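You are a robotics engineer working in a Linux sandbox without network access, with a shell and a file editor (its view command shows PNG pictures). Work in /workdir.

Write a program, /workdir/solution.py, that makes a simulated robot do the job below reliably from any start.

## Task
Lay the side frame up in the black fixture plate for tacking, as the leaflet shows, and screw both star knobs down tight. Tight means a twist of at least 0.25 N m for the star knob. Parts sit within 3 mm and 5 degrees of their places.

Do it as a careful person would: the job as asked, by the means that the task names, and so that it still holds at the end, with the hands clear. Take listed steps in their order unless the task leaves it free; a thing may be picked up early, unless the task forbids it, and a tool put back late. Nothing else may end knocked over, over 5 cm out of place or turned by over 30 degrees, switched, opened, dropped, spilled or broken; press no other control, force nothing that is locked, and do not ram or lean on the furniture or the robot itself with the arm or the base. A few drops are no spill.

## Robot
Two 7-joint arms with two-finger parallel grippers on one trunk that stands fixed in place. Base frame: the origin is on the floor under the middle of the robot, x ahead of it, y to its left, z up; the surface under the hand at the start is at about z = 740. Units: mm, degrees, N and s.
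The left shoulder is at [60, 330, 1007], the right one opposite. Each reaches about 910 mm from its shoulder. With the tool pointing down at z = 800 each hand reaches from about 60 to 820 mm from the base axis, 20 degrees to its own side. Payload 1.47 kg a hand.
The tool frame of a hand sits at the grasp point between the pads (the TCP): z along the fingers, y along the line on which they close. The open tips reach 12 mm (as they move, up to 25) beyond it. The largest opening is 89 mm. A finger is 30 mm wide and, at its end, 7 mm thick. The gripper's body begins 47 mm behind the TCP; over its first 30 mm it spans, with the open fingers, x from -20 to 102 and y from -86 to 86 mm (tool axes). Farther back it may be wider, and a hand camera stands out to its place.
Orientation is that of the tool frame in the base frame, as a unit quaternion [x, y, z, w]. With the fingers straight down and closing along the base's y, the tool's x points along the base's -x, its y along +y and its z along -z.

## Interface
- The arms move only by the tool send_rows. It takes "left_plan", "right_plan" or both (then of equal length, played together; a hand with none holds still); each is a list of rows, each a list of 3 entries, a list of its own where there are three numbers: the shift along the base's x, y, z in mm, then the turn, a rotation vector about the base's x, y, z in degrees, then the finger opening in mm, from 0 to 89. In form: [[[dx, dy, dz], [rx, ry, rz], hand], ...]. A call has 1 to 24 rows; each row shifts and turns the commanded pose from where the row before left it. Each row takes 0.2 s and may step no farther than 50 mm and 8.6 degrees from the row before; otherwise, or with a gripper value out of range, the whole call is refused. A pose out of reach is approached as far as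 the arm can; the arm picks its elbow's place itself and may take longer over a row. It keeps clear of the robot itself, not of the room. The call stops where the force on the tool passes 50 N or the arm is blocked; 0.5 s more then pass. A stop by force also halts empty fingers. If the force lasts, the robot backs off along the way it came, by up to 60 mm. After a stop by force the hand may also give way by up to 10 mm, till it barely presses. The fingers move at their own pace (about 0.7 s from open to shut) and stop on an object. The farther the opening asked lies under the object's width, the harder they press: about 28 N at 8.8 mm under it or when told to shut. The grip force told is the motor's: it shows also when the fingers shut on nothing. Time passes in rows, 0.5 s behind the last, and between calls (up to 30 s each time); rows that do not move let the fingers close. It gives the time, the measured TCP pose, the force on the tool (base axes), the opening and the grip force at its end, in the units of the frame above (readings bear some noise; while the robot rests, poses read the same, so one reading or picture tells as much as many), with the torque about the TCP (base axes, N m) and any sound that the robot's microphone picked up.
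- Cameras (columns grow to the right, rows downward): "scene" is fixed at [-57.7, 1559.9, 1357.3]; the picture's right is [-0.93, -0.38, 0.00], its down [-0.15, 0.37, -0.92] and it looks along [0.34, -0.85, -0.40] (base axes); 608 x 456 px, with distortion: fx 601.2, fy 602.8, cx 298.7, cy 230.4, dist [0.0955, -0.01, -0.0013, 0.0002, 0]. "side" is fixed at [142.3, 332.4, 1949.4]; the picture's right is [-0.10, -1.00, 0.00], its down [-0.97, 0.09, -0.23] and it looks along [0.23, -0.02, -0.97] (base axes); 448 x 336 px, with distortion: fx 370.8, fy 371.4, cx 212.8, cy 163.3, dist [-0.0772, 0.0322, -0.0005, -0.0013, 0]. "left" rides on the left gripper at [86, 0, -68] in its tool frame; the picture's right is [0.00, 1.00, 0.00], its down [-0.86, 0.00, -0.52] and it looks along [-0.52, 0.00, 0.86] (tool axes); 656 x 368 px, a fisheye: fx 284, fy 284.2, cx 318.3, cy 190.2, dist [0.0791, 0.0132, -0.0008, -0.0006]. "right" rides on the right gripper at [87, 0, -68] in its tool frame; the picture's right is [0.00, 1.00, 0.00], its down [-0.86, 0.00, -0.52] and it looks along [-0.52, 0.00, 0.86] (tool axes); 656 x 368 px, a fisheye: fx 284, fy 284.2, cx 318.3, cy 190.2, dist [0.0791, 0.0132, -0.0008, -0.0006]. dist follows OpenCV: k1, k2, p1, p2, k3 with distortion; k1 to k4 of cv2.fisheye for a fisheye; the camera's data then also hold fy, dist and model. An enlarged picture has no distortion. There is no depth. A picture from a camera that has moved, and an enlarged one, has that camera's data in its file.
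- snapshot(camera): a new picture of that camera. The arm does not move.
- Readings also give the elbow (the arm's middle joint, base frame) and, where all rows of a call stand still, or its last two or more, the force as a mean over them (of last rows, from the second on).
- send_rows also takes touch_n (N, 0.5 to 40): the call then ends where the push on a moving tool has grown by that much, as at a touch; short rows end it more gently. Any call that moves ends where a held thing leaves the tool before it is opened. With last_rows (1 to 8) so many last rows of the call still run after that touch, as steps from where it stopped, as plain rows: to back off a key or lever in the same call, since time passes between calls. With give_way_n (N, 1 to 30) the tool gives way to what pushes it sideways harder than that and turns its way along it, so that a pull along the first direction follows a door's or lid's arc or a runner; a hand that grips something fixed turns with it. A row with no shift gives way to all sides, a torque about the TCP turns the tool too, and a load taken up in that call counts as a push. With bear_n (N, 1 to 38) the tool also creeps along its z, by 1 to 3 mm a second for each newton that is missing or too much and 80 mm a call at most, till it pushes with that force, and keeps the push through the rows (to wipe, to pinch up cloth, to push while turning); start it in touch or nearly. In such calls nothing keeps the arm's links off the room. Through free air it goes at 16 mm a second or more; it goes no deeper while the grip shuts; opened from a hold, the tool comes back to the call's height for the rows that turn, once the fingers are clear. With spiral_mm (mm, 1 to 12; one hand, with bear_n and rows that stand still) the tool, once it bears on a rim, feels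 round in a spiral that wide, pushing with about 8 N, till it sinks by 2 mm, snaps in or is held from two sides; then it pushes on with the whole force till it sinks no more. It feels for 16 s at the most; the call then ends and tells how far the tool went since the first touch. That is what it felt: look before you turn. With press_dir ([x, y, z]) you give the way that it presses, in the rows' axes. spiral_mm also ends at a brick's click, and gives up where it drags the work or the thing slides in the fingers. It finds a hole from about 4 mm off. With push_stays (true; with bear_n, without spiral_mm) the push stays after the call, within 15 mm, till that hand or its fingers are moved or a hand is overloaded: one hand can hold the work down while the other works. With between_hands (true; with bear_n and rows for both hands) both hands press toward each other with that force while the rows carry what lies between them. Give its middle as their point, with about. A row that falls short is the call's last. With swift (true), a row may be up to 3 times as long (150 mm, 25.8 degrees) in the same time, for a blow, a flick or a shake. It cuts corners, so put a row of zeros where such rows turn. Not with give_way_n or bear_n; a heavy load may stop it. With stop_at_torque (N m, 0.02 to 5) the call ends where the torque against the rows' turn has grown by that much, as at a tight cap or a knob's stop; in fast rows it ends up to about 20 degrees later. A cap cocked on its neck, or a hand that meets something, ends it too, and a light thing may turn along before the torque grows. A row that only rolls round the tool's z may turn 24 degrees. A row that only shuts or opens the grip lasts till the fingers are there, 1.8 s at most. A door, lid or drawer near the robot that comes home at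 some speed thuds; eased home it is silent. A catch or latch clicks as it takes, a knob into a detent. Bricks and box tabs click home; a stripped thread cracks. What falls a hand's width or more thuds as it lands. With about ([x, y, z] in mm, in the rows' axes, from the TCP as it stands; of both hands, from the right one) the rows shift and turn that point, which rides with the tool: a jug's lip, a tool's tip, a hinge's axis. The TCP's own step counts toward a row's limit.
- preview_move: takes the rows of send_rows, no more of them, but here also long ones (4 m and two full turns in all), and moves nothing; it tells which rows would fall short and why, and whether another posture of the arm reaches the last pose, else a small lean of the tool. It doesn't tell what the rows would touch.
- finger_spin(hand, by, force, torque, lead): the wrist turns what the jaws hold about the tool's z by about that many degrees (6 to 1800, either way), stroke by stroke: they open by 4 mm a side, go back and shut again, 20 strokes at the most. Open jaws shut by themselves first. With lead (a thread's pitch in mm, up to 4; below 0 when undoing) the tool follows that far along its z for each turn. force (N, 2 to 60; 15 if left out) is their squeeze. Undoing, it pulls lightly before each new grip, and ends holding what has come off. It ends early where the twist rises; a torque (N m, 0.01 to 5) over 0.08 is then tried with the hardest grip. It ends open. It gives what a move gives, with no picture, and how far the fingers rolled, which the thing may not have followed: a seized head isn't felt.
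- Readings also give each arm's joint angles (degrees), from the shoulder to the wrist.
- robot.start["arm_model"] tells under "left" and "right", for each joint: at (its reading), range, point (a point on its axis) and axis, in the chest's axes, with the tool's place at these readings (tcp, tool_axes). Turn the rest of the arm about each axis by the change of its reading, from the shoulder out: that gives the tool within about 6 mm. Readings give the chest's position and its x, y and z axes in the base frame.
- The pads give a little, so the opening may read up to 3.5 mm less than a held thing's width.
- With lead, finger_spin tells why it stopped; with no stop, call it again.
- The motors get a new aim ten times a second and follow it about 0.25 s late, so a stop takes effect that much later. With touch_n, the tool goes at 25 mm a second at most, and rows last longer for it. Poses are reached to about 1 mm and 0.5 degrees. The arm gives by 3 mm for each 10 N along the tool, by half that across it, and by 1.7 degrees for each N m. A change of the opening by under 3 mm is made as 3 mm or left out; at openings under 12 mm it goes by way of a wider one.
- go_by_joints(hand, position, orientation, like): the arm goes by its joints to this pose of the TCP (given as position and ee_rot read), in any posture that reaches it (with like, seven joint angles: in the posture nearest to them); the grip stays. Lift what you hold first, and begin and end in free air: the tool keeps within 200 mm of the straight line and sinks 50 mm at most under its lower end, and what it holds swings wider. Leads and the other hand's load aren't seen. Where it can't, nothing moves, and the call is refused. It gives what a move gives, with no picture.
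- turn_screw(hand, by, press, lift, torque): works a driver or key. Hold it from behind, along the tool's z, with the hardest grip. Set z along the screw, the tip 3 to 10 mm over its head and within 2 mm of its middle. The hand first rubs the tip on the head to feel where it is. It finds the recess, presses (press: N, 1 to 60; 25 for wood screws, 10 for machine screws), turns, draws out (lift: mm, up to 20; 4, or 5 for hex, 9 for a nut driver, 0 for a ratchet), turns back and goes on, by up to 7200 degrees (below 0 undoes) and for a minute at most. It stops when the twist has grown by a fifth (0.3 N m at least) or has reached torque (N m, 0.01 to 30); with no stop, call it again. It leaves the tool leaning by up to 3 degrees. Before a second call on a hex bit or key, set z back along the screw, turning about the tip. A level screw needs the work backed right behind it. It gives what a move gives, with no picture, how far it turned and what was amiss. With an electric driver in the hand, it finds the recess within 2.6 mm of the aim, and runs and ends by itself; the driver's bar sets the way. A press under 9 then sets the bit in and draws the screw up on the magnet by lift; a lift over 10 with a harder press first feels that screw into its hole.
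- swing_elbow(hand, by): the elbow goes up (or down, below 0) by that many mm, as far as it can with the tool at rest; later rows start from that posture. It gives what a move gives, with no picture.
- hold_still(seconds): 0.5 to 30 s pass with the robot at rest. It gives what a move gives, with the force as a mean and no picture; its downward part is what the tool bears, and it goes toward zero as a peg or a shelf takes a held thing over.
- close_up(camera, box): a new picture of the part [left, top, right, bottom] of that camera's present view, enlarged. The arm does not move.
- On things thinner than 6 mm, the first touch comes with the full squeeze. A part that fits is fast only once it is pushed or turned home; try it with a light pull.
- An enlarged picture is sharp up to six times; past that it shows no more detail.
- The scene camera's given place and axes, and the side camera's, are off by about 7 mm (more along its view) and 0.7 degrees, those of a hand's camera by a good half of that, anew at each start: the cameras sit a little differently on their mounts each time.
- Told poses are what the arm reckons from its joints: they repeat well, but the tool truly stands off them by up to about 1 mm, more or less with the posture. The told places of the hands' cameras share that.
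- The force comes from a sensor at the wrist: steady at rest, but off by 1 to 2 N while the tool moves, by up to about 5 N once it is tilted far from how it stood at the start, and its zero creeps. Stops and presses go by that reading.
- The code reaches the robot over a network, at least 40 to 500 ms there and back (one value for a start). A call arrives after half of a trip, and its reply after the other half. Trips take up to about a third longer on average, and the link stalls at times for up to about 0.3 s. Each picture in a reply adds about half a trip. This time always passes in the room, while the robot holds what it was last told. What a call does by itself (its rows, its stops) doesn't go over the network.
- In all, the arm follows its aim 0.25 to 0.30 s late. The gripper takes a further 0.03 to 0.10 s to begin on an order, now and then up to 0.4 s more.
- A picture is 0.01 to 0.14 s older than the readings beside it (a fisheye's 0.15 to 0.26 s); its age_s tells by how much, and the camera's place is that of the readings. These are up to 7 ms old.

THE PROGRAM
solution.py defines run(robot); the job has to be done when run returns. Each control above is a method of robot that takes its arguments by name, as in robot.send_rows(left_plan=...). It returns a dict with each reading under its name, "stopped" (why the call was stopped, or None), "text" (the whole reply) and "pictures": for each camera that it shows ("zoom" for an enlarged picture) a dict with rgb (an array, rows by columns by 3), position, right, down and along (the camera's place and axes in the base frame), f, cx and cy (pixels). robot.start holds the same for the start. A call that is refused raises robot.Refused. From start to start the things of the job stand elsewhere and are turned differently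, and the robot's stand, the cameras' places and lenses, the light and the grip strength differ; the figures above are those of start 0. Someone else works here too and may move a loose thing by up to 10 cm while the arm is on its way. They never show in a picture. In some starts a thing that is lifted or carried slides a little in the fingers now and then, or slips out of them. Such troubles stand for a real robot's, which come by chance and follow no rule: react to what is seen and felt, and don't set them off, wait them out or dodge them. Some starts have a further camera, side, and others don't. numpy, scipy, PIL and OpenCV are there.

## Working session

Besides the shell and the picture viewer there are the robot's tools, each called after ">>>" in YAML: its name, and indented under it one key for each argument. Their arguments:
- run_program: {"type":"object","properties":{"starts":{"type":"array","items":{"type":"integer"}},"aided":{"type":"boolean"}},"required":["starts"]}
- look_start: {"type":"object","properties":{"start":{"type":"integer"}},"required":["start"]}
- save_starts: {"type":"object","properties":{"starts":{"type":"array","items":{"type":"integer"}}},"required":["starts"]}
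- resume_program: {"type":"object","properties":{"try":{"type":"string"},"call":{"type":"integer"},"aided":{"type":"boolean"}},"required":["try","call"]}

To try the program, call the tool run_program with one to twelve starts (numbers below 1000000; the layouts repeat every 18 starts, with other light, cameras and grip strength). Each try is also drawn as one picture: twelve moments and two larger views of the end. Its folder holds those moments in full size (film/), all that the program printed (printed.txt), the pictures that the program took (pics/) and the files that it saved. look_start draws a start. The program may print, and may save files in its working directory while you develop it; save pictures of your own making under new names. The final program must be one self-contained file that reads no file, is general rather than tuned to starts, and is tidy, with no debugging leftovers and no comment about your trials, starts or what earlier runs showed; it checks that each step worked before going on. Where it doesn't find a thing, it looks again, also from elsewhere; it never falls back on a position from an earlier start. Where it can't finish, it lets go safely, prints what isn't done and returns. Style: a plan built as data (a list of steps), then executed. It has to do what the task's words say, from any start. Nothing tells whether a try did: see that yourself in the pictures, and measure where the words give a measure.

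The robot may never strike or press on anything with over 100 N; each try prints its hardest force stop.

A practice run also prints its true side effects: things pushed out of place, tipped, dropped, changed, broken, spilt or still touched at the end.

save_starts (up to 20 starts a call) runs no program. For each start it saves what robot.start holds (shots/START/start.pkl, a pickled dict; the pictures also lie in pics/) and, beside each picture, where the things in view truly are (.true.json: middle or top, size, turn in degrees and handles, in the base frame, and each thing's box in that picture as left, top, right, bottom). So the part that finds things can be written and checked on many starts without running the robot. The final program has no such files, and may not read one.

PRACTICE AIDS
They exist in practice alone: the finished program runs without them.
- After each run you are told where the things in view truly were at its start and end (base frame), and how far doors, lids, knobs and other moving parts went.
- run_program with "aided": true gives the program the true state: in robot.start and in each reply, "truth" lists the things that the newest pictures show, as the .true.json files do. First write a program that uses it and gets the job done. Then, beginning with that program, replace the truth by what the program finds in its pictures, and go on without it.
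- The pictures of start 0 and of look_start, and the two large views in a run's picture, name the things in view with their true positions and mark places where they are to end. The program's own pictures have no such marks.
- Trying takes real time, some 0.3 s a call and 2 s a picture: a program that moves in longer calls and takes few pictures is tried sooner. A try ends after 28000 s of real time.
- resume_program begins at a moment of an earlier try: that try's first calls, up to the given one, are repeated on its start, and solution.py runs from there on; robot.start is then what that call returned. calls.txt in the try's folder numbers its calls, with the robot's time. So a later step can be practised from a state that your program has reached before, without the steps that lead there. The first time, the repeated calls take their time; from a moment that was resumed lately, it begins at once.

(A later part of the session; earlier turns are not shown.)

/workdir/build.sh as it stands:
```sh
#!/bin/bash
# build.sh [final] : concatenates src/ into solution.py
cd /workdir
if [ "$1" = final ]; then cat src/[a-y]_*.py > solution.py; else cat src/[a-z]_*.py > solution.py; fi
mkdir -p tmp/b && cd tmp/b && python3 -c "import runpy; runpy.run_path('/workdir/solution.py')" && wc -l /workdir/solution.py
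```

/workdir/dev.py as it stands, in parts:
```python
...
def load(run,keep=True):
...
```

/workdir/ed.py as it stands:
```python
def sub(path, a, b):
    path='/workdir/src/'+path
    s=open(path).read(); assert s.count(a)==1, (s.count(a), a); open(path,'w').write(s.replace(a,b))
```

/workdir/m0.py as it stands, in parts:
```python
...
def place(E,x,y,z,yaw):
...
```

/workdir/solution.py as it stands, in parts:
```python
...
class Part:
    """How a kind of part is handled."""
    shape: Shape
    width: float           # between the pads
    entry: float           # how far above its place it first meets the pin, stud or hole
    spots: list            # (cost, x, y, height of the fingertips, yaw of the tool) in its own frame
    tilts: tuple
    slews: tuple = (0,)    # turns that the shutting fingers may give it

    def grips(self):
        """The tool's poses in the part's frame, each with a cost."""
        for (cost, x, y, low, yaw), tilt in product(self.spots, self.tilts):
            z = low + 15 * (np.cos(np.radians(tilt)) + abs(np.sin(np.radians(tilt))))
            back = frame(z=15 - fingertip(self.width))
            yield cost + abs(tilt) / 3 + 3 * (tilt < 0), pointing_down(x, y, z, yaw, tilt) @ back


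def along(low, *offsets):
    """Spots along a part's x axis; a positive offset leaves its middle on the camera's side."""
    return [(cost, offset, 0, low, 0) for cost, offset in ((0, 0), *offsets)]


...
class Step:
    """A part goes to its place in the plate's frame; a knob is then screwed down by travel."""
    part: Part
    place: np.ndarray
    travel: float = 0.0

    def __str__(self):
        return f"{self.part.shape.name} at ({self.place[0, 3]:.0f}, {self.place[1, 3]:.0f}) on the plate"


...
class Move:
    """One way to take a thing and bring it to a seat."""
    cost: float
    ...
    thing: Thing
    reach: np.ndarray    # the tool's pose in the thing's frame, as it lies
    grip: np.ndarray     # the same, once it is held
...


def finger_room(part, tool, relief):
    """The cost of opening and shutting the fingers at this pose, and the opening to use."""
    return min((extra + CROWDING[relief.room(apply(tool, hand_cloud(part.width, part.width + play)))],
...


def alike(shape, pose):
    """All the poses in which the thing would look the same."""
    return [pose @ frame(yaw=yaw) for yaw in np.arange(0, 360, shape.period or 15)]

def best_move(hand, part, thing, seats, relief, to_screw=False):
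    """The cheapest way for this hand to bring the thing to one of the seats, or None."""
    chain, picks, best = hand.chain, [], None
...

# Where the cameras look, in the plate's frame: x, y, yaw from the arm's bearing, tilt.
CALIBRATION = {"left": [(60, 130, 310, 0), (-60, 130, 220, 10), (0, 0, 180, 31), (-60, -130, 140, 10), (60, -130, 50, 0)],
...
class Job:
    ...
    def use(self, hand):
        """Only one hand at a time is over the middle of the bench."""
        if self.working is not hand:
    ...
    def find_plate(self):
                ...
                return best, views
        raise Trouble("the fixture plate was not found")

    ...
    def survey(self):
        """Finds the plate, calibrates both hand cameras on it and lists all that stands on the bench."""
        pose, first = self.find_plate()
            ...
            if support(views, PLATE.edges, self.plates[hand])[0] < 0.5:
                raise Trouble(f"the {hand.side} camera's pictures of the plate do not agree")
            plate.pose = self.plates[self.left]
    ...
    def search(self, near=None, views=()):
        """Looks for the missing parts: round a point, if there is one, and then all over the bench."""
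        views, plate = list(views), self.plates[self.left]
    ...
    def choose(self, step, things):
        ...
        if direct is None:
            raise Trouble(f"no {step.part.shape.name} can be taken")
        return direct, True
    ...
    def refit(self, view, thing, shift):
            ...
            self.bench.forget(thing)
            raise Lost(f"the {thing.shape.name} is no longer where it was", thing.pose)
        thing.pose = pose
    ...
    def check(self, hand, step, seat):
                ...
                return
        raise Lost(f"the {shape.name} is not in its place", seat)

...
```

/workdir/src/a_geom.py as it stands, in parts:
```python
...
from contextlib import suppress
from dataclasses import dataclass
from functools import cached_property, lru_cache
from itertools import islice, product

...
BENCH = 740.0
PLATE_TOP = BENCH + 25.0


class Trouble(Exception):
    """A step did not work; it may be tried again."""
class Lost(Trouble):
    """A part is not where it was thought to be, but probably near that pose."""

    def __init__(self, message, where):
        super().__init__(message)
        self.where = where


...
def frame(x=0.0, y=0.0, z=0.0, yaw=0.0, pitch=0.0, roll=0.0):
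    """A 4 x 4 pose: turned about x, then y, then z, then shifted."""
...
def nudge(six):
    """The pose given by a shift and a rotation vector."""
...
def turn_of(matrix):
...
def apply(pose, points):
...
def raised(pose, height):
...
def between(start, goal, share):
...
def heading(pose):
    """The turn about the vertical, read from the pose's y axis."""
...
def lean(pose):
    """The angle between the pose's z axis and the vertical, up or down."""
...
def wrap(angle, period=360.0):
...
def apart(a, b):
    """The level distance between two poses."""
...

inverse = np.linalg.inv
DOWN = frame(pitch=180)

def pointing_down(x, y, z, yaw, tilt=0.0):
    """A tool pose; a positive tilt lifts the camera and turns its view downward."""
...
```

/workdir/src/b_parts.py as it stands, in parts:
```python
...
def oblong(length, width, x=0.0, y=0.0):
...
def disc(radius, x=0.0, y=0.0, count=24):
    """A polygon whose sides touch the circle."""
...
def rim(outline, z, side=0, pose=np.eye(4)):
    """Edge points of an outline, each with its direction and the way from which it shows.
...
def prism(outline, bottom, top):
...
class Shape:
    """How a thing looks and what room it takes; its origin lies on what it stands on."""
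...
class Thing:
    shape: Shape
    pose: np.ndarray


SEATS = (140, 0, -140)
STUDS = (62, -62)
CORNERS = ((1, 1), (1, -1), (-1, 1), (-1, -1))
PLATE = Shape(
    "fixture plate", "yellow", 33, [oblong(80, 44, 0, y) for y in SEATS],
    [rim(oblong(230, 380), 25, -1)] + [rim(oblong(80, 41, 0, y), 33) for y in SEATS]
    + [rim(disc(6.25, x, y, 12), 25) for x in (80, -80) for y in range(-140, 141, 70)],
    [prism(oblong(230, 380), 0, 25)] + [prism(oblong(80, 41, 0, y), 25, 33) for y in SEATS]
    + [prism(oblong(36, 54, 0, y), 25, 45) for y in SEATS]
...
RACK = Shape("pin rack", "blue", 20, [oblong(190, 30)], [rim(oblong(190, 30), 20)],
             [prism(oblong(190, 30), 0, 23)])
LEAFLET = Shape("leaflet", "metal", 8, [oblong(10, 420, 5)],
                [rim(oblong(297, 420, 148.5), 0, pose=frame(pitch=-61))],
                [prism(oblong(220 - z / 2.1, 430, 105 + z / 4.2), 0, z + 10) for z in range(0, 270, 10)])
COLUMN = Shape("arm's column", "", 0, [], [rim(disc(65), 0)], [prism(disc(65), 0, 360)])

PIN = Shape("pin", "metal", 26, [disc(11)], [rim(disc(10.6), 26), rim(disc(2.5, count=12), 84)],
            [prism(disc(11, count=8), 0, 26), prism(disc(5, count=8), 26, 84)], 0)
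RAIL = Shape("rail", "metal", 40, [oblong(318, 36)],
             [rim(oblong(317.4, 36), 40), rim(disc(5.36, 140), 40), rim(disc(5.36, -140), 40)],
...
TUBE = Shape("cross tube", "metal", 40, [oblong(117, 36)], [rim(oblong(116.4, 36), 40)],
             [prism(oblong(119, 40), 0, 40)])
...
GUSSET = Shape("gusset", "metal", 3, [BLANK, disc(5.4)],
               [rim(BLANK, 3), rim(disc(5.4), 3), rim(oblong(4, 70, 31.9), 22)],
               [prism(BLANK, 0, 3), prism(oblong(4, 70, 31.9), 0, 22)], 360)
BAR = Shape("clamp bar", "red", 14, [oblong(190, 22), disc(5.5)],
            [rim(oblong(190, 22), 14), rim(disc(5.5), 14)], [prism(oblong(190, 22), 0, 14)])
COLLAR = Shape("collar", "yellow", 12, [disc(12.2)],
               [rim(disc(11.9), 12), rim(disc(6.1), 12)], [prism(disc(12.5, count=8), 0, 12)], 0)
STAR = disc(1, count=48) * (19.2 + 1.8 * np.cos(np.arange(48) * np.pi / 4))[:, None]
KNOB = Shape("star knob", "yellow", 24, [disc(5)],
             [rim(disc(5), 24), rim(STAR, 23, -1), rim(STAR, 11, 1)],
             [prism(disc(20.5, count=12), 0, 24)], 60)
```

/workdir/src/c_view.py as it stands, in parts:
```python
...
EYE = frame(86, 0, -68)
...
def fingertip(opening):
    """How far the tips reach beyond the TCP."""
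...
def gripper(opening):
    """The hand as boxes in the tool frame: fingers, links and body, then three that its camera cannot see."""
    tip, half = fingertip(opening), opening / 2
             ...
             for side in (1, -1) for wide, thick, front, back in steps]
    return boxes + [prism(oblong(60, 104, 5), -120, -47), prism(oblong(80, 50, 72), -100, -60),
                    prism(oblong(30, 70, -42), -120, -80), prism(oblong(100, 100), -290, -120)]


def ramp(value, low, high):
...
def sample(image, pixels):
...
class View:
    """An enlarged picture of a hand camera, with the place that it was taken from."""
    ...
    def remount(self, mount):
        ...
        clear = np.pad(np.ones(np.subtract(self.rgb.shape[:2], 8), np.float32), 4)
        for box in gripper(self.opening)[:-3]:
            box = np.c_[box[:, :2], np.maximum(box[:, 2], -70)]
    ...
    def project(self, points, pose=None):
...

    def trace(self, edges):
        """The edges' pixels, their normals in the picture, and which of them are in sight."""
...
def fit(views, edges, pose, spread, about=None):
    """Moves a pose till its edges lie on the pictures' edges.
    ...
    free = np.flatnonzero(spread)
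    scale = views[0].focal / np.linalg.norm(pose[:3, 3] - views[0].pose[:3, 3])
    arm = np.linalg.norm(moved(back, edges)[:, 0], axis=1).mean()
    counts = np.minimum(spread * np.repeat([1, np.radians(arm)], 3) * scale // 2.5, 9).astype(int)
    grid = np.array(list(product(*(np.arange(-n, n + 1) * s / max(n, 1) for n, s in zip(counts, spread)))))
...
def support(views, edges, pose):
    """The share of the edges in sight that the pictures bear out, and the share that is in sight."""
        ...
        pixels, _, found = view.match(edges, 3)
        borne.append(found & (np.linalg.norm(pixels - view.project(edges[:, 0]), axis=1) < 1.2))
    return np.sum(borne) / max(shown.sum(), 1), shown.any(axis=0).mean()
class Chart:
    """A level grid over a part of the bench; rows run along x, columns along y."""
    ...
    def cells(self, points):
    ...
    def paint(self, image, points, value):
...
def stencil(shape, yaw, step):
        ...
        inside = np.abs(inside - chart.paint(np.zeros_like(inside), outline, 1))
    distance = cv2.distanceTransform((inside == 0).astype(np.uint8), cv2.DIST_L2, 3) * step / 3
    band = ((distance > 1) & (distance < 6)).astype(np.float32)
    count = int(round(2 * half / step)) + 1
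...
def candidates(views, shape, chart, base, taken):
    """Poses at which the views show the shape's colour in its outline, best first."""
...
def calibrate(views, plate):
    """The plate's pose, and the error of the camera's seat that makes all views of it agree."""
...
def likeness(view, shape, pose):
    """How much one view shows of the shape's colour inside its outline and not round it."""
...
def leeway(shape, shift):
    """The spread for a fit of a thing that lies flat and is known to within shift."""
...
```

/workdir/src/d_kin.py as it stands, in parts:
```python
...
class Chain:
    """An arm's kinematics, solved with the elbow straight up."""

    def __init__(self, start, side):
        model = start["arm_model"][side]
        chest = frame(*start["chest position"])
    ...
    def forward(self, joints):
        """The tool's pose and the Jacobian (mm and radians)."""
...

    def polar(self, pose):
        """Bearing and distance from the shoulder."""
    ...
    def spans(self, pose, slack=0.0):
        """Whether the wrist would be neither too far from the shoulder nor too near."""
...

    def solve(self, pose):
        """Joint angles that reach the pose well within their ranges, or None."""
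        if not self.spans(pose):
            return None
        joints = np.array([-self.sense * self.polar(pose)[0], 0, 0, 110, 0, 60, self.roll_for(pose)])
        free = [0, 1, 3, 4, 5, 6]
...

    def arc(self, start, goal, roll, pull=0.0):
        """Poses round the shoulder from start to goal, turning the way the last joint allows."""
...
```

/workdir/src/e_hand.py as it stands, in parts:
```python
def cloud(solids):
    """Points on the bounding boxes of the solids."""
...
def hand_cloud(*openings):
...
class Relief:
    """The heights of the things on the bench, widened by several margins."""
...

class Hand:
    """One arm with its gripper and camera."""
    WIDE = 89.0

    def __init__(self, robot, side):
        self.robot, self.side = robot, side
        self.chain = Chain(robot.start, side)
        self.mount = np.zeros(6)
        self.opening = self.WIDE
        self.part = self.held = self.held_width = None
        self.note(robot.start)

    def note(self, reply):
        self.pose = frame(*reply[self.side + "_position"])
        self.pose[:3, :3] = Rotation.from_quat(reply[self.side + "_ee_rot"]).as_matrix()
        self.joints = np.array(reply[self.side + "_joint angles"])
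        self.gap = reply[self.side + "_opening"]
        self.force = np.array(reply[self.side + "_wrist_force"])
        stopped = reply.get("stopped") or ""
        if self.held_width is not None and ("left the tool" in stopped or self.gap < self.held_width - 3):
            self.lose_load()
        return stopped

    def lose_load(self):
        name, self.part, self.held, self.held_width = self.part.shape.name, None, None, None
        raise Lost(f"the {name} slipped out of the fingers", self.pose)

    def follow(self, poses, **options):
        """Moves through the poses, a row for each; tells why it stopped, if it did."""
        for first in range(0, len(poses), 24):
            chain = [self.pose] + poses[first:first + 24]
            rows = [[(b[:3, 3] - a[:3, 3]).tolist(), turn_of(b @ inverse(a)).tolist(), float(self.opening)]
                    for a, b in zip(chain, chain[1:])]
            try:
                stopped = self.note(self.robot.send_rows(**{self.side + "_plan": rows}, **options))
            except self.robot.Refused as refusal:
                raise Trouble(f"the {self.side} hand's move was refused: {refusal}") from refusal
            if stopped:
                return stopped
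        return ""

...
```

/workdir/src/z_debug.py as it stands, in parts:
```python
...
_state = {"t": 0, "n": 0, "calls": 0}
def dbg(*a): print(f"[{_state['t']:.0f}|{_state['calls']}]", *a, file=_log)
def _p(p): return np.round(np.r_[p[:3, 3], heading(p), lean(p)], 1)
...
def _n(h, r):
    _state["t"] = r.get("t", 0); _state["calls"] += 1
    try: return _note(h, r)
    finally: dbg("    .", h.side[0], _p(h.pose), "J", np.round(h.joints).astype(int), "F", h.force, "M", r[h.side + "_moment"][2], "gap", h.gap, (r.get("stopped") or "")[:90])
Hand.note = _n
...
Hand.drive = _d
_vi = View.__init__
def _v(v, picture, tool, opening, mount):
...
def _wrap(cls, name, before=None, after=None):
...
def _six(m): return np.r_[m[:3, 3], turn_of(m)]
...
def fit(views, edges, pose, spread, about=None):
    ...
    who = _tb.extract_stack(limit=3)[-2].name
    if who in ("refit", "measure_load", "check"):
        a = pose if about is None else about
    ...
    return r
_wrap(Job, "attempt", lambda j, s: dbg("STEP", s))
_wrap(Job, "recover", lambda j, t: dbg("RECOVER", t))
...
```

```bash
cd /workdir && cp -r src tmp/src_v1 && python3 - <<'E'
from ed import sub
# geometry
sub('a_geom.py','''inverse = np.linalg.inv
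''','''def distance(a, b):
    """How far two poses differ, with a degree counted as two millimetres."""
    return np.linalg.norm(np.r_[a[:3, 3] - b[:3, 3], 2 * turn_of(inverse(a) @ b)])


inverse = np.linalg.inv
''')
sub('a_geom.py','''PLATE_TOP = BENCH + 25.0
''','''PLATE_TOP = BENCH + 25.0
FRAME_TOP = BENCH + 73.0
THREAD_PITCH = 1.5
''')
sub('a_geom.py','''    """A part is not where it was thought to be, but probably near that pose."""

    def __init__(self, message, where):
        super().__init__(message)
        self.where = where
''','''    """A part is not where it was thought to be, but probably near that pose."""

    def __init__(self, message, where):
        super().__init__(message)
        self.where = where[:3, 3]
''')
# parts
sub('b_parts.py','[rim(disc(65), 0)], [prism(disc(65), 0, 360)]','[rim(disc(52), 0)], [prism(disc(52), 0, 360)]')
sub('b_parts.py','rim(disc(10.6), 26)','rim(disc(10.75), 26)')
sub('b_parts.py','[rim(disc(11.9), 12), rim(disc(6.1), 12)]','[rim(disc(12.1), 12), rim(disc(5.9), 12)]')
sub('b_parts.py','''RAIL = Shape(''','''PROFILE = np.array([[-22, -5.7], [-4, -5.7], [-4, -10.8], [4, -10.8], [4, -4.8], [54, -4.8], [62, -2.3]])
FALLEN_PIN = Shape("fallen pin", "metal", 10, [oblong(17, 9, -13), oblong(7, 19), oblong(52, 7, 31)],
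                   [rim(np.vstack([PROFILE, PROFILE[::-1] * [1, -1]]), 0, pose=frame(z=11.4, pitch=6.8))],
                   [prism(oblong(85, 12, 20), 0, 19), prism(oblong(10, 22), 0, 22)], 360)
TOPPLED = frame(z=11.4, pitch=96.8) @ frame(z=-22)  # the pin's own frame in that of the fallen pin
RAIL = Shape(''')
# view
sub('c_view.py','''fingers, links and body, then three that its camera cannot see.''','''fingers, links and body, then four that its camera cannot see.''')
sub('c_view.py','''    return boxes + [prism(oblong(60, 104, 5), -120, -47), prism(oblong(80, 50, 72), -100, -60),
                    prism(oblong(30, 70, -42), -120, -80), prism(oblong(100, 100), -290, -120)]
''','''    return boxes + [prism(oblong(60, 104, 5), -120, -47),
                    prism(oblong(30, 50, 83), -100, -64), prism(oblong(76, 50, 73), -110, -76),
                    prism(oblong(30, 70, -42), -120, -80), prism(oblong(100, 100), -290, -120)]
''')
sub('c_view.py','gripper(self.opening)[:-3]','gripper(self.opening)[:-4]')
sub('c_view.py','''    def trace(self, edges):''','''    def scale(self, pose):
        """Pixels to the millimetre at this pose."""
        return self.focal / np.linalg.norm(pose[:3, 3] - self.pose[:3, 3])

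    def trace(self, edges):''')
sub('c_view.py','''    scale = views[0].focal / np.linalg.norm(pose[:3, 3] - views[0].pose[:3, 3])
''','')
sub('c_view.py','* scale // 2.5','* views[0].scale(pose) // 2.5')
sub('c_view.py','''        borne.append(found & (np.linalg.norm(pixels - view.project(edges[:, 0]), axis=1) < 1.2))''','''        misses = np.linalg.norm(pixels - view.project(edges[:, 0]), axis=1)
        borne.append(found & (misses < max(1.2, 0.65 * view.scale(pose))))''')
sub('c_view.py','''    distance = cv2.distanceTransform((inside == 0).astype(np.uint8), cv2.DIST_L2, 3) * step / 3
    band = ((distance > 1) & (distance < 6)).astype(np.float32)''','''    outside = cv2.distanceTransform((inside == 0).astype(np.uint8), cv2.DIST_L2, 3) * step / 3
    band = ((outside > 1) & (outside < 6)).astype(np.float32)''')
# kinematics
s=open('src/d_kin.py').read()
s=s[:s.index('    def polar(self, pose):')]+'''    def polar(self, point):
        """Bearing and level distance from the shoulder."""
        x, y = point[:2] - self.shoulder[:2]
        return np.degrees(np.arctan2(y, x)), np.hypot(x, y)

    def around(self, bearing, radius):
        return self.shoulder[:2] + radius * frame(yaw=bearing)[:2, 0]

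    def roll_for(self, pose):
        """About the last joint's angle at this pose."""
        return wrap(self.sense * (heading(pose) - self.polar(apply(pose, self.WRIST))[0]) - 180)

    def headroom(self, pose):
        """How far the tool can rise from this pose; below 0 if the pose is out of reach."""
        wrist = apply(pose, self.WRIST)
        radius = self.polar(wrist)[1]
        if not self.NEAREST <= radius <= self.FARTHEST:
            return -1
        height, span = wrist[2] - self.shoulder[2], np.sqrt(self.FARTHEST ** 2 - radius ** 2)
        return span - height if height > -span else -1

'''+s[s.index('    def solve(self, pose):'):s.index('    def arc(')]+'''    def arc(self, start, goal, roll, pull):
        """Poses that take the wrist round the shoulder, turning the way the last joint allows."""
        ends = np.array([self.polar(apply(pose, self.WRIST)) for pose in (start, goal)])
        swing, stretch = ends[1] - ends[0]
        expected = swing + self.sense * (self.roll_for(goal) - roll)
        yaw = expected + wrap(heading(goal) - heading(start) - expected)
        tip = turn_of(inverse(frame(yaw=yaw) @ start) @ goal)
        length = np.linalg.norm([np.radians(swing) * ends[:, 1].max(), abs(stretch) + np.pi * abs(pull),
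                                 goal[2, 3] - start[2, 3], 4 * np.linalg.norm(tip), 5.9 * yaw])
        poses = []
        for t in np.linspace(0, 1, int(length / 46) + 2):
            pose = frame(yaw=yaw * t) @ start @ nudge(np.r_[0, 0, 0, tip * t])
            wrist = self.around(*ends[0] + [swing * t, stretch * t - pull * np.sin(np.pi * t)])
            pose[:2, 3] += wrist - apply(pose, self.WRIST)[:2]
            pose[2, 3] = start[2, 3] + (goal[2, 3] - start[2, 3]) * t
            poses.append(pose)
        return poses


'''
s=s.replace('''solved with the elbow straight up."""
''','''solved with the elbow straight up."""
    WRIST = np.array([0, 0, -247.0])
    NEAREST, FARTHEST = 212.0, 722.0
''').replace('''        if not self.spans(pose):
''','''        if self.headroom(pose) < 0:
''').replace('self.polar(pose)[0], 0, 0, 110','self.polar(apply(pose, self.WRIST))[0], 0, 0, 110')
open('src/d_kin.py','w').write(s)

s=open('src/e_hand.py').read()
head=s[:s.index('class Hand:')].lstrip('\n')
open('src/e_hand.py','w').write(head+'''class Hand:
    """One arm with its gripper and camera."""
    WIDE = 89.0

    def __init__(self, robot, side):
        self.robot, self.side = robot, side
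        self.chain = Chain(robot.start, side)
        self.mount = np.zeros(6)
        self.opening = self.WIDE
        self.part = self.held = self.held_width = None
        self.snags = []
        self.note(robot.start)

    def note(self, reply):
        self.pose = frame(*reply[self.side + "_position"])
        self.pose[:3, :3] = Rotation.from_quat(reply[self.side + "_ee_rot"]).as_matrix()
        self.joints = np.array(reply[self.side + "_joint angles"])
        self.gap = reply[self.side + "_opening"]
        stopped = reply.get("stopped") or ""
        if self.part and ("left the tool" in stopped or self.gap < self.held_width - 3):
            name, self.part = self.part.shape.name, None
            raise Lost(f"the {name} slipped out of the fingers", self.pose)
        return stopped

    # ---- moving

    def send(self, poses, **options):
        """One call with a row for each pose; tells why it stopped, if it did."""
        rows = [[(b[:3, 3] - a[:3, 3]).tolist(), turn_of(b @ inverse(a)).tolist(), float(self.opening)]
                for a, b in zip([self.pose] + poses, poses)]
        try:
            return self.note(self.robot.send_rows(**{self.side + "_plan": rows}, **options))
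        except self.robot.Refused as refusal:
            raise Trouble(f"a move of the {self.side} hand was refused: {refusal}") from refusal

    def follow(self, poses, **options):
        """Moves through the poses, taking them up again where a call fell short; tells why it stopped."""
        hitches = 0
        while poses:
            stopped = self.send(poses[:24], **options)
            if stopped:
                return stopped
            misses = [distance(self.pose, pose) for pose in poses[:24]]
            if misses[-1] < 5:
                poses = poses[24:]
            elif hitches < 2:
                hitches, nearest = hitches + 1, int(np.argmin(misses))
                poses = self.line(self.pose, poses[nearest]) + poses[nearest + 1:]
            else:
                raise Trouble(f"the {self.side} hand does not reach")
        return ""

    @staticmethod
    def line(start, goal, step=49.0):
        """Evenly spaced poses from start to goal."""
        shift, turn = goal[:3, 3] - start[:3, 3], turn_of(goal @ inverse(start))
        count = int(max(np.linalg.norm(shift) / step, np.linalg.norm(turn) / 8.3)) + 1
        return [between(start, goal, share) for share in np.linspace(0, 1, count + 1)[1:]]

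    def drive(self, poses):
        """Follows the poses through free air and comes to rest at the last."""
        legs = zip([self.pose] + poses, poses + poses[-1:])
        stopped = self.follow([pose for start, goal in legs for pose in self.line(start, goal)])
        if stopped:
            raise Trouble(f"the {self.side} hand did not get through: {stopped}")

    def move(self, goal, step=30.0):
        self.drive(self.line(self.pose, goal, step))

    def feel(self, goal, force, step=4.0):
        """Moves gently towards the goal; tells whether it touched something on the way."""
        return bool(self.follow(self.line(self.pose, goal, step), touch_n=force))

    def settle(self, goal):
        """Creeps up to the goal by halves, since small steps overshoot."""
        for _ in range(3):
            if apart(self.pose, goal) < 0.45:
                break
            self.send([between(self.pose, goal, 0.5)])

    def twist(self, angle, shift, step, **options):
        """Turns about the upright through the TCP; tells whether it was stopped."""
        x, y, z = self.pose[:3, 3]
        shares = np.linspace(0, 1, int(np.ceil(abs(angle) / step)) + 1)[1:]
        return bool(self.follow([frame(x, y, z + t * shift, t * angle) @ frame(-x, -y, -z) @ self.pose
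                                 for t in shares], **options))

    def body(self):
        """Points on the hand and on what it holds, in the tool's frame."""
        points = hand_cloud(round(self.gap))
        return np.vstack([points, apply(self.held, cloud(self.part.shape.solids))]) if self.part else points

    def rise(self, relief):
        """Goes straight up till it is clear of everything."""
        lift = min(relief.lift(apply(self.pose, self.body())), self.chain.headroom(self.pose))
        if lift > 0:
            self.move(raised(self.pose, lift), 15)

    def travel(self, goal, relief):
        """Goes up as far as the way needs, round the shoulder, and down to the goal."""
        routes, body = [], self.body()
        for pull in (0, 60, -60, 130, -130, 200):
            poses = self.chain.arc(self.pose, goal, self.joints[6], pull)
            needs = np.maximum([relief.lift(apply(pose, body)) for pose in poses], 0)
            rooms = np.array([self.chain.headroom(pose) for pose in poses])
            heights = np.array([pose[2, 3] for pose in poses])
            if np.all((needs <= rooms)[1:]) and needs.max() < 280:
                floor = np.max((heights + needs)[needs > 0], initial=BENCH)
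                lifts = np.maximum(np.minimum(floor - heights, rooms), 0)
                routes.append((floor + abs(pull) / 4, [raised(pose, lift) for pose, lift in zip(poses, lifts)]))
        if not routes:
            raise Trouble(f"the {self.side} hand has no free way")
        poses = min(routes, key=lambda route: route[0])[1]
        up = self.line(self.pose, poses[0], 30) + poses[:1] if poses[0][2, 3] > self.pose[2, 3] + 1 else []
        down = poses[-1:] + self.line(poses[-1], goal, 30) if poses[-1][2, 3] > goal[2, 3] + 1 else []
        self.drive(up + poses[1:] + down)

    def straighten(self, relief):
        """Brings a drifting elbow back up, where the hand has room for it."""
        joints = self.chain.solve(self.pose)
        if joints is None or abs(self.joints[2]) < 15:
            return
        sweep = [self.chain.forward(self.joints + t * (joints - self.joints))[0] for t in (0.25, 0.5, 0.75)]
        if all(relief.lift(apply(pose, self.body())) < 0 for pose in sweep):
            orientation = Rotation.from_matrix(self.pose[:3, :3]).as_quat()
            with suppress(self.robot.Refused):
                self.note(self.robot.go_by_joints(hand=self.side, position=self.pose[:3, 3].tolist(),
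                                                  orientation=orientation.tolist(), like=joints.tolist()))
            self.send([self.pose])

    def park(self, relief):
        side = self.chain.sense
        self.travel(pointing_down(300, 640 * side, 1070, 130 * side), relief)

    # ---- looking

    def viewpoints(self, point, away, yaw, tilt, relief):
        """Poses from which the camera looks at the point, those nearest to this yaw first."""
        bearing, radius = self.chain.polar(point)
        for shift, turn in product((0, 50, 100, 160), sorted(range(-180, 180, 20), key=abs)):
            aim = self.chain.around(bearing, radius + shift * np.sign(500 - radius))
            pose = pointing_down(*aim, point[2], yaw + turn, tilt)
            pose = pose @ frame(pitch=-31) @ frame(z=-away) @ frame(pitch=31) @ inverse(EYE)
            if (self.chain.headroom(pose) > 60 and self.chain.solve(pose) is not None
                    and relief.lift(apply(pose, hand_cloud(self.WIDE))) < 0):
                yield pose

    def look_at(self, point, away, relief, yaw, tilt=31.0):
        for goal in islice(self.viewpoints(np.array(point), away, yaw, tilt, relief), 0, 9, 3):
            with suppress(Trouble):
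                self.travel(goal, relief)
                self.straighten(relief)
                return self.look()
        raise Trouble(f"the {self.side} hand cannot look there")

    def look(self):
        if not self.part and self.opening != self.WIDE:
            self.set_fingers(self.WIDE)
        picture = self.robot.close_up(camera=self.side, box=[144, 0, 512, 368])["pictures"]["zoom"]
        return View(picture, self.pose, self.gap, self.mount)

    # ---- holding

    def set_fingers(self, opening):
        self.opening = opening
        self.send([self.pose])

    def shut_on(self, part):
        self.set_fingers(max(0, part.width - 12))
        if not part.width - 4.5 < self.gap < part.width + 4.5:
            raise Lost(f"the fingers did not shut on the {part.shape.name}", self.pose)

    def grasp(self, part, goal, grip):
        """Shuts the fingers on the part; they centre it between them."""
        self.shut_on(part)
        x, _, z = apply(inverse(self.pose), goal[:3, 3])
        self.part, self.held, self.held_width = part, frame(x, 0, z) @ inverse(grip), self.gap

    def release(self, opening):
        self.part = None
        self.set_fingers(opening)

    def holding_at(self, pose):
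        """The tool's pose that brings the held part to this pose."""
        return pose @ inverse(self.held)

    def height_over(self, seat):
        return (self.pose @ self.held)[2, 3] - seat[2, 3]

    def measure_slide(self):
        """Sees how far the part has slid down between the pads."""
        view, edges, pose = self.look(), self.part.shape.edges, raised(self.pose @ self.held, -5)
        pose = fit([view], edges, pose, [0, 0, 9, 0, 0, 0], frame(*pose[:3, 3]))
        if support([view], edges, pose)[0] > 0.35:
            self.held = inverse(self.pose) @ pose

    def lower(self, seat):
        """Lowers the held part till it bears; tells whether it is then down on its seat."""
        self.feel(raised(self.pose, -self.height_over(seat) - 5), 6, 2)
        if 2 < self.height_over(seat) < 9:
            self.feel(raised(self.pose, -self.height_over(seat) - 2), 12, 2)
        if self.height_over(seat) > 7:
            self.measure_slide()
        return self.height_over(seat) < 7

    def feel_round(self):
        self.send([self.pose] * 4, bear_n=10, spiral_mm=4, press_dir=[0, 0, -1])

    def screw_down(self, floor):
        """Turns the held knob clockwise, stroke by stroke, till it is tight; the TCP stays above the floor."""
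        knob, top, turned = self.part, self.pose, 0.0
        self.part = None
        while turned < 4000:
            start, room = self.pose, 160 + self.chain.sense * self.joints[6]
            sweep = knob.shape.period * (room // knob.shape.period)
            height = top[2, 3] - THREAD_PITCH * (turned + sweep) / 360
            sink = np.clip(start[2, 3] - max(height, floor), 0, 2)
            stiff = self.twist(-sweep, -sink, 20 if height > floor + 2 else 8, stop_at_torque=0.4)
            turned += (heading(start) - heading(self.pose) + 20) % 360 - 20
            if stiff and self.twist(-16, 0, 2, stop_at_torque=0.25):
                return
            self.set_fingers(knob.width + 14)
            room = 160 - self.chain.sense * self.joints[6]
            self.twist(knob.shape.period * (room // knob.shape.period), 0, 22)
            self.settle(frame(*top[:2, 3], self.pose[2, 3], heading(self.pose)) @ DOWN)
            self.shut_on(knob)
        raise Trouble(f"the {knob.shape.name} does not tighten")
''')
E
cat > src/f_bench.py <<'E'


# ---------------------------------------------------------------- the bench

class Bench:
    """What is known to stand where."""

    def __init__(self, hands):
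        self.fixed = [Thing(COLUMN, frame(*hand.chain.shoulder[:2], BENCH)) for hand in hands]
        self.loose = []
        self.outline = None

    def relief(self, without=(), adding=()):
        return Relief([thing for thing in (*self.fixed, *self.loose, *adding) if thing not in without])

    def map_outline(self, views):
        chart = Chart([100, -800], [1100, 1100], 4)
        green = ndimage.binary_opening(chart.picture(views, "green", BENCH)[0] > 0.6, iterations=3)
        labels, _ = ndimage.label(green)
        top = np.argwhere(labels == np.argmax(np.bincount(labels[green])))
        self.outline = cv2.convexHull((chart.low + chart.step * top).astype(np.float32))[:, 0]

    def forget(self, thing):
        self.fixed, self.loose = ([other for other in things if other is not thing]
                                  for things in (self.fixed, self.loose))

    def strike_off(self, view):
        """Forgets the loose things that ought to be in plain view, but are not there; tells whether it did."""
        count = len(self.loose)
        for thing in self.loose:
            edges, ray = thing.shape.edges, view.pose[:3, 3] - thing.pose[:3, 3]
            if ray[2] > 0.8 * np.linalg.norm(ray) and support([view], edges, thing.pose)[1] > 0.55:
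                if support([view], edges, fit([view], edges, thing.pose, leeway(thing.shape, 5)))[0] < 0.4:
                    self.forget(thing)
        return len(self.loose) < count

    def find(self, views, shape, count, outline, base):
        """Up to count things of this shape, not yet known, that lie within the outline at this height."""
        chart = Chart(outline.min(axis=0) - 60, outline.max(axis=0) + 60, 2)
        solids = [apply(thing.pose, solid) for thing in self.fixed + self.loose for solid in thing.shape.solids]
        taken = [solid for solid in solids if solid[:, 2].max() > base + 2 + 2 * (base > BENCH)]
        peaks = [pose for _, pose in candidates(views, shape, chart, base, taken) if within(outline, pose[:3, 3]) > -15]
        results = [examine(views, shape, pose) for pose in peaks[:count + 6]]
        found = []
        for sureness, pose in sorted(results, key=lambda result: -result[0]):
            used = np.zeros(chart.size, np.float32)
            for solid in taken:
                chart.paint(used, solid, 1)
            overlap = sample(used, chart.cells(apply(pose, 0.85 * shape.edges[:, 0]))[None, :, ::-1]).mean()
            if sureness > 0.55 and overlap < 0.15 and len(found) < count:
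                found.append(Thing(shape, pose))
                taken += [apply(pose, solid) for solid in shape.solids]
        return found


def within(outline, point):
    """How far the point lies inside the outline."""
    return cv2.pointPolygonTest(outline.astype(np.float32), (float(point[0]), float(point[1])), True)
E
cat > src/g_plan.py <<'E'


# ---------------------------------------------------------------- the plan

@dataclass(eq=False)
class Part:
    """How a kind of part is handled."""
    shape: Shape
    width: float           # between the pads
    entry: float           # how far above its place it first meets the pin, stud or hole
    spots: list            # (cost, x, y, height of the fingertips, yaw of the tool) in its own frame
    tilts: tuple
    slews: tuple = (0,)    # turns that the shutting fingers may give it

    def grips(self):
        """The tool's poses in the part's frame, each with a cost; the first is the one wanted."""
        for (cost, x, y, low, yaw), tilt in product(self.spots, self.tilts):
            z = low + 15 * (np.cos(np.radians(tilt)) + abs(np.sin(np.radians(tilt))))
            back = frame(z=15 - fingertip(self.width))
            yield cost + abs(tilt) / 3 + 3 * (tilt < 0), pointing_down(x, y, z, yaw, tilt) @ back


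def along(low, *offsets):
    """Spots along a part's x axis; a positive offset leaves its middle on the camera's side."""
    return [(cost, offset, 0, low, 0) for cost, offset in ((0, 0), *offsets)]


PINS = Part(PIN, 10, 18, [(0, 0, 0, 38, 0), (3, 0, 0, 47, 0)], (0, 15, -15, 27, -27, 38))
FALLEN_PINS = Part(FALLEN_PIN, 22, 0, [(abs(x - 5) / 4, x, 0, 2, yaw) for x in (5, -2, -9) for yaw in (0, 180)],
                   (55, 48, 0, 15, -15))
RAILS = Part(RAIL, 40, 58, along(18, (8, 15), (8, -15)), (0, 12, -12, 24))
TUBES = Part(TUBE, 40, 40, along(20, (1, -22), (2, 22), (6, -36)), (0, 12, -12, 24, -24))
GUSSETS = Part(GUSSET, 4, 18, [(abs(y) / 5, 31.9, y, 5.5, yaw) for y in (0, 15, -15) for yaw in (90, -90)],
               (0, 10, -10, 20, -20))
BARS = Part(BAR, 22, 36, along(2.5, (8, 18), (10, -18), (18, 35), (35, 55)), (0, 10, -10, 20, -20, 30, 40))
COLLARS = Part(COLLAR, 25, 22, along(2.5, (4, 7), (4, -7), (12, 10), (12, -10)), (0, 10, -10, 19, -19, -27))
KNOBS = Part(KNOB, 38.3, 0, along(8, (4, 6), (4, -6)), (0, 10, -10, 20, -20, -28), (0, 12, -12, 22, -22))
HANDLING = {part.shape: part for part in (PINS, FALLEN_PINS, RAILS, TUBES, GUSSETS, BARS, COLLARS, KNOBS)}


@dataclass(eq=False)
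class Step:
    """A part goes to its place in the plate's frame; a knob is then screwed down by travel."""
    part: Part
    place: np.ndarray
    travel: float = 0.0

    def __str__(self):
        return f"{self.part.shape.name} ({self.place[0, 3]:.0f}, {self.place[1, 3]:.0f})"


PLAN = ([Step(PINS, frame(80 * x, 140 * y, 7)) for x, y in CORNERS]
        + [Step(RAILS, frame(x, 0, 33, 90)) for x in (80, -80)]
        + [Step(TUBES, frame(0, y, 33)) for y in SEATS]
        + [Step(GUSSETS, frame(80 * x, 140 * y, 73, np.degrees(np.arctan2(-y, -x)))) for x, y in CORNERS]
        + [Step(BARS, frame(0, y, 73)) for y in STUDS]
        + [Step(COLLARS, frame(0, y, 87)) for y in STUDS]
        + [Step(KNOBS, frame(0, y, 109), travel=10) for y in STUDS])
# The gussets can still swing on their pins, so they are looked over once more at the end.
LOOK_OVER = [step for step in PLAN if step.part is GUSSETS]
# Large parts are looked for first, so that their ends and corners are not taken for small ones.
STOCK = {part: sum(step.part is part for step in PLAN) for part in (RAILS, TUBES, GUSSETS, BARS, COLLARS, KNOBS, PINS)}


# ---------------------------------------------------------------- ways to take and lay a part

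CROWDING = {-1: np.inf, 0: 40, 1.5: 14, 3: 5, 6: 1.5, 9: 0, 21: 0}  # the cost of a margin round the fingers
AWKWARD = 22  # the cost from which a detour may pay
DETOUR = 14


@dataclass
class Move:
    """One way to take a thing and bring it to a seat."""
    cost: float
    hand: Hand
    thing: Thing
    reach: np.ndarray         # the tool's pose in the thing's frame, as it lies
    grip: np.ndarray          # the same, once it is held
    opening: float
    seat: np.ndarray = None
    release: float = 0.0
    step: Step = None         # the step that it completes, unless it only sets the thing aside


def cheapest(moves):
    return min(filter(None, moves), key=lambda move: move.cost, default=None)


def cost_of(move):
    return move.cost if move else np.inf


def finger_room(part, tool, relief):
    """The cost of opening and shutting the fingers at this pose, and the opening to use."""
    return min((extra + CROWDING[relief.room(apply(tool, hand_cloud(part.width, part.width + play)))],
                part.width + play) for extra, play in ((0, 11), (4, 6)))


def alike(shape, pose):
    """All the poses in which the thing would look the same."""
    return [pose @ frame(yaw=yaw) for yaw in np.arange(0, 360, shape.period or 15)]


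def can_work_at(hand, tool, relief):
    """Whether the hand reaches this pose, and can open wide above it."""
    lift = relief.lift(apply(tool, hand_cloud(Hand.WIDE)))
    return lift < 130 < hand.chain.headroom(tool) and hand.chain.solve(tool) is not None


def picks(hand, thing, relief, centred=False):
    """The ways for this hand to take the thing, the cheapest first."""
    part, moves = HANDLING[thing.shape], []
    for (cost, grip), turn, slew in product(part.grips(), alike(part.shape, np.eye(4)), part.slews):
        reach = turn @ frame(yaw=slew) @ grip
        tool = thing.pose @ reach
        if hand.chain.headroom(tool) > 130 and not (centred and lean(grip) + apart(grip, np.eye(4)) > 1):
            crowding, opening = finger_room(part, tool, relief)
            cost += crowding + abs(slew) / 3 + abs(hand.chain.roll_for(tool)) / 100
            cost += DETOUR * sum(distance(tool, snag) < 35 for snag in hand.snags)
            moves.append(Move(cost, hand, thing, reach, grip, opening))
    return (move for move in sorted(moves, key=cost_of)
            if move.cost < np.inf and can_work_at(hand, thing.pose @ move.reach, relief))


def best_move(hand, thing, seats, relief, step=None):
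    """The cheapest way for this hand to bring the thing to one of the seats, or None."""
    to_screw, chain, best = bool(step and step.travel), hand.chain, None
    for pick in picks(hand, thing, relief, to_screw):
        if pick.cost >= cost_of(best):
            break
        roll = 130 * chain.sense if to_screw else chain.roll_for(thing.pose @ pick.reach)
        for seat in seats:
            tool = seat @ pick.grip
            cost = pick.cost + abs(chain.roll_for(tool) - roll) / (10 if to_screw else 150)
            if cost < cost_of(best) and chain.headroom(tool) > 130:
                crowding, release = finger_room(HANDLING[thing.shape], tool, relief)
                if cost + crowding < cost_of(best) and can_work_at(hand, tool, relief):
                    best = replace(pick, cost=cost + crowding, seat=seat, release=release, step=step)
    return best
E
cat > src/h_job.py <<'E'


# ---------------------------------------------------------------- the job

# Where the cameras look, in the plate's frame: x, y, yaw from the arm's bearing, tilt.
CALIBRATION = {
    "left": [(60, 130, 310, 0), (-60, 130, 220, 10), (0, 0, 180, 31), (-60, -130, 140, 10), (60, -130, 50, 0)],
    "right": [(50, -140, 310, 0), (-60, 0, 200, 25), (-60, -140, 140, 10), (0, -60, 50, 0)]}
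# Points of the bench to look at, in the plate's frame; the right hand takes their mirror images.
SURVEY = [(-170, 150), (-120, 480), (140, 430)]
SECOND_SURVEY = [(120, 100), (-200, 0), (-200, 320), (0, 300), (-150, 620), (100, 620), (280, 330)]


class Scout:
    """Finds things with the hand cameras, and keeps the list of them."""

    def __init__(self, robot):
        self.left, self.right = self.hands = [Hand(robot, "left"), Hand(robot, "right")]
        self.working = self.right
        self.bench = Bench(self.hands)
        self.plates = {}  # the plate's pose as each hand reckons it

    def use(self, hand):
        """Only one hand at a time is over the middle of the bench."""
        if self.working is not hand:
            self.working.park(self.bench.relief())
            self.working = hand
        return hand

    def look_down(self, hand, point, away, twist=180, tilt=31):
        yaw = hand.chain.polar(np.array(point))[0] + twist
        return self.use(hand).look_at(point, away, self.bench.relief(), yaw, tilt)

    def find_plate(self):
        for x, y in ((500, 230), (550, 50), (500, 430), (400, 150)):
            views = [self.look_down(self.left, [x, y, BENCH], 460, 270)]
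            peaks = candidates(views, PLATE, Chart([x - 300, y - 350], [x + 300, y + 350], 3), BENCH, [])
            poses = [fit(views, PLATE.edges, pose, [14, 14, 0, 0, 0, 3]) for _, pose in peaks[:5]]
            best = max(poses, key=lambda pose: support(views, PLATE.edges, pose)[0], default=None)
            if best is not None and likeness(views[0], PLATE, best) > 0.55:
                return best, views
        raise Trouble("the fixture plate was not found")

    def find_leaflet(self, views, plate):
        chart = Chart(plate[:2, 3] + [115, -550], plate[:2, 3] + [400, 550], 3)
        poses = [fit(views, LEAFLET.edges, pose, [10, 25, 0, 0, 0, 3])
                 for _, pose in candidates(views, LEAFLET, chart, BENCH, [])[:4]]
        return max(poses, key=lambda pose: support(views, LEAFLET.edges, pose)[0], default=None)

    def survey(self):
        """Finds the plate, calibrates both hand cameras on it and lists all that stands on the bench."""
        pose, first = self.find_plate()
        plate, leaflet, seen = Thing(PLATE, pose), Thing(LEAFLET, frame(170) @ pose), []
        self.bench.fixed += [plate, leaflet]
        for hand, views in ((self.left, first), (self.right, [])):
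            views += [self.look_down(hand, apply(plate.pose, [x, y, 25]), 250, twist, tilt)
                      for x, y, twist, tilt in CALIBRATION[hand.side]]
            self.plates[hand], hand.mount = calibrate(views, plate.pose)
            if support(views, PLATE.edges, self.plates[hand])[0] < 0.5:
                raise Trouble(f"the {hand.side} camera's pictures of the plate do not agree")
            plate.pose = self.plates[self.left]
            seen += views + [self.look_down(hand, apply(plate.pose, [x, y * hand.chain.sense, 0]), 450)
                             for x, y in SURVEY]
        self.bench.map_outline(seen)
        pose = self.find_leaflet(seen, plate.pose)
        if pose is not None:
            leaflet.pose = pose
        self.bench.fixed += self.bench.find(seen, RACK, 1, self.bench.outline, BENCH)
        self.take_stock(seen)
        self.search()

    def known(self, part, things):
        return [thing for thing in things if thing.shape is part.shape or (part is PINS and thing.shape is FALLEN_PIN)]

    def missing(self, part):
        return STOCK[part] - len(self.known(part, self.bench.fixed + self.bench.loose))

    def take_stock(self, views):
        """Lists the missing parts that these views show: on the bench, on the plate or on the frame."""
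        plate = apply(self.plates[self.left], PLATE.solids[0][:4])[:, :2]
        levels = [(self.bench.outline, BENCH), (plate, PLATE_TOP)]
        levels += [(plate, FRAME_TOP)] * bool(self.known(RAILS, self.bench.fixed))
        for (outline, base), (part, shape) in product(levels, [(part, part.shape) for part in STOCK] + [(PINS, FALLEN_PIN)]):
            if self.missing(part):
                self.bench.loose += self.bench.find(views, shape, self.missing(part), outline, base)

    def search(self, near=None):
        """Looks for the missing parts: round a point, if there is one, and then all over the bench."""
        stops = [] if near is None else [(self.working, [near[0] + x, near[1] + y, BENCH], 330)
                                         for x, y in ((0, 0), (-70, 70), (50, -90))]
        stops += [(hand, apply(self.plates[self.left], [x, y * hand.chain.sense, 0]), 400)
                  for hand in sorted(self.hands, key=lambda hand: hand is not self.working)
                  for x, y in SECOND_SURVEY + SURVEY]
        views = []
        for hand, point, away in stops:
            if not any(self.missing(part) for part in STOCK):
                return
            with suppress(Trouble):
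                views.append(self.look_down(hand, point, away))
                self.bench.strike_off(views[-1])
                self.take_stock(views[-3:])

    def refit(self, view, thing, shift):
        pose = fit([view], thing.shape.edges, thing.pose, leeway(thing.shape, shift))
        if support([view], thing.shape.edges, pose)[0] < 0.4:
            self.bench.forget(thing)
            raise Lost(f"the {thing.shape.name} is no longer where it was", thing.pose)
        thing.pose = pose

    def inspect(self, move):
        """Looks at a thing and its neighbours from above before reaching for it."""
        thing, shape = move.thing, move.thing.shape
        view = self.use(move.hand).look_at(apply(thing.pose, [0, 0, shape.level]), 200 + 0.55 * shape.radius,
                                           self.bench.relief(), heading(thing.pose @ move.reach))
        self.refit(view, thing, 5)
        if self.bench.strike_off(view):
            raise Lost(f"something near the {shape.name} has been moved", thing.pose)

    def sight(self, hand, shape, seat):
        """The pose of the part that lies on or about this seat, or None."""
        for (turn, tilt), spread in zip(((0, 20), (90, 5), (-90, 5)), (4, 8, 12)):
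            view = hand.look_at(apply(seat, [0, 0, shape.level]), 190 + 0.55 * shape.radius, self.bench.relief(),
                                heading(hand.pose) + turn, tilt)
            pose = fit([view], shape.edges, seat, leeway(shape, spread))
            if support([view], shape.edges, pose)[0] > 0.42:
                return pose
        return None


class Planner(Scout):
    """Chooses what to take next, with which hand and how."""

    def move_to(self, thing, seats_for, step=None):
        relief = self.bench.relief(without=[thing])
        moves = [best_move(hand, thing, seats_for(hand), relief, step) for hand in self.hands]
        return cheapest(move and replace(move, cost=move.cost + 8 * (move.hand is self.right)) for move in moves)

    def direct_move(self, step, thing):
        if thing.shape is not step.part.shape:
            return None
        return self.move_to(thing, lambda hand: alike(thing.shape, self.plates[hand] @ step.place), step)

    def built(self, steps):
        return [Thing(step.part.shape, self.plates[self.left] @ step.place) for step in steps]

    def free_seats(self, part, thing):
        """Free places on the bench where the left hand can take the part with ease, the nearest first."""
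        relief = self.bench.relief(without=[thing], adding=self.built(PLAN))
        points, (_, grip) = cloud(part.shape.solids) + [0, 0, 16], next(part.grips())
        spots = [frame(x, y, BENCH) for x, y in product(range(200, 760, 25), range(-350, 950, 25))]
        spots = [spot for spot in spots if 290 < self.left.chain.polar(spot[:3, 3])[1] < 640
                 and apart(spot, thing.pose) > 30 and relief.lift(apply(spot, [[0, 0, 16]])) < 0]
        seats = (spot @ frame(yaw=yaw) for spot in sorted(spots, key=lambda spot: apart(spot, thing.pose))
                 for yaw in range(0, 360, 30))
        return list(islice((
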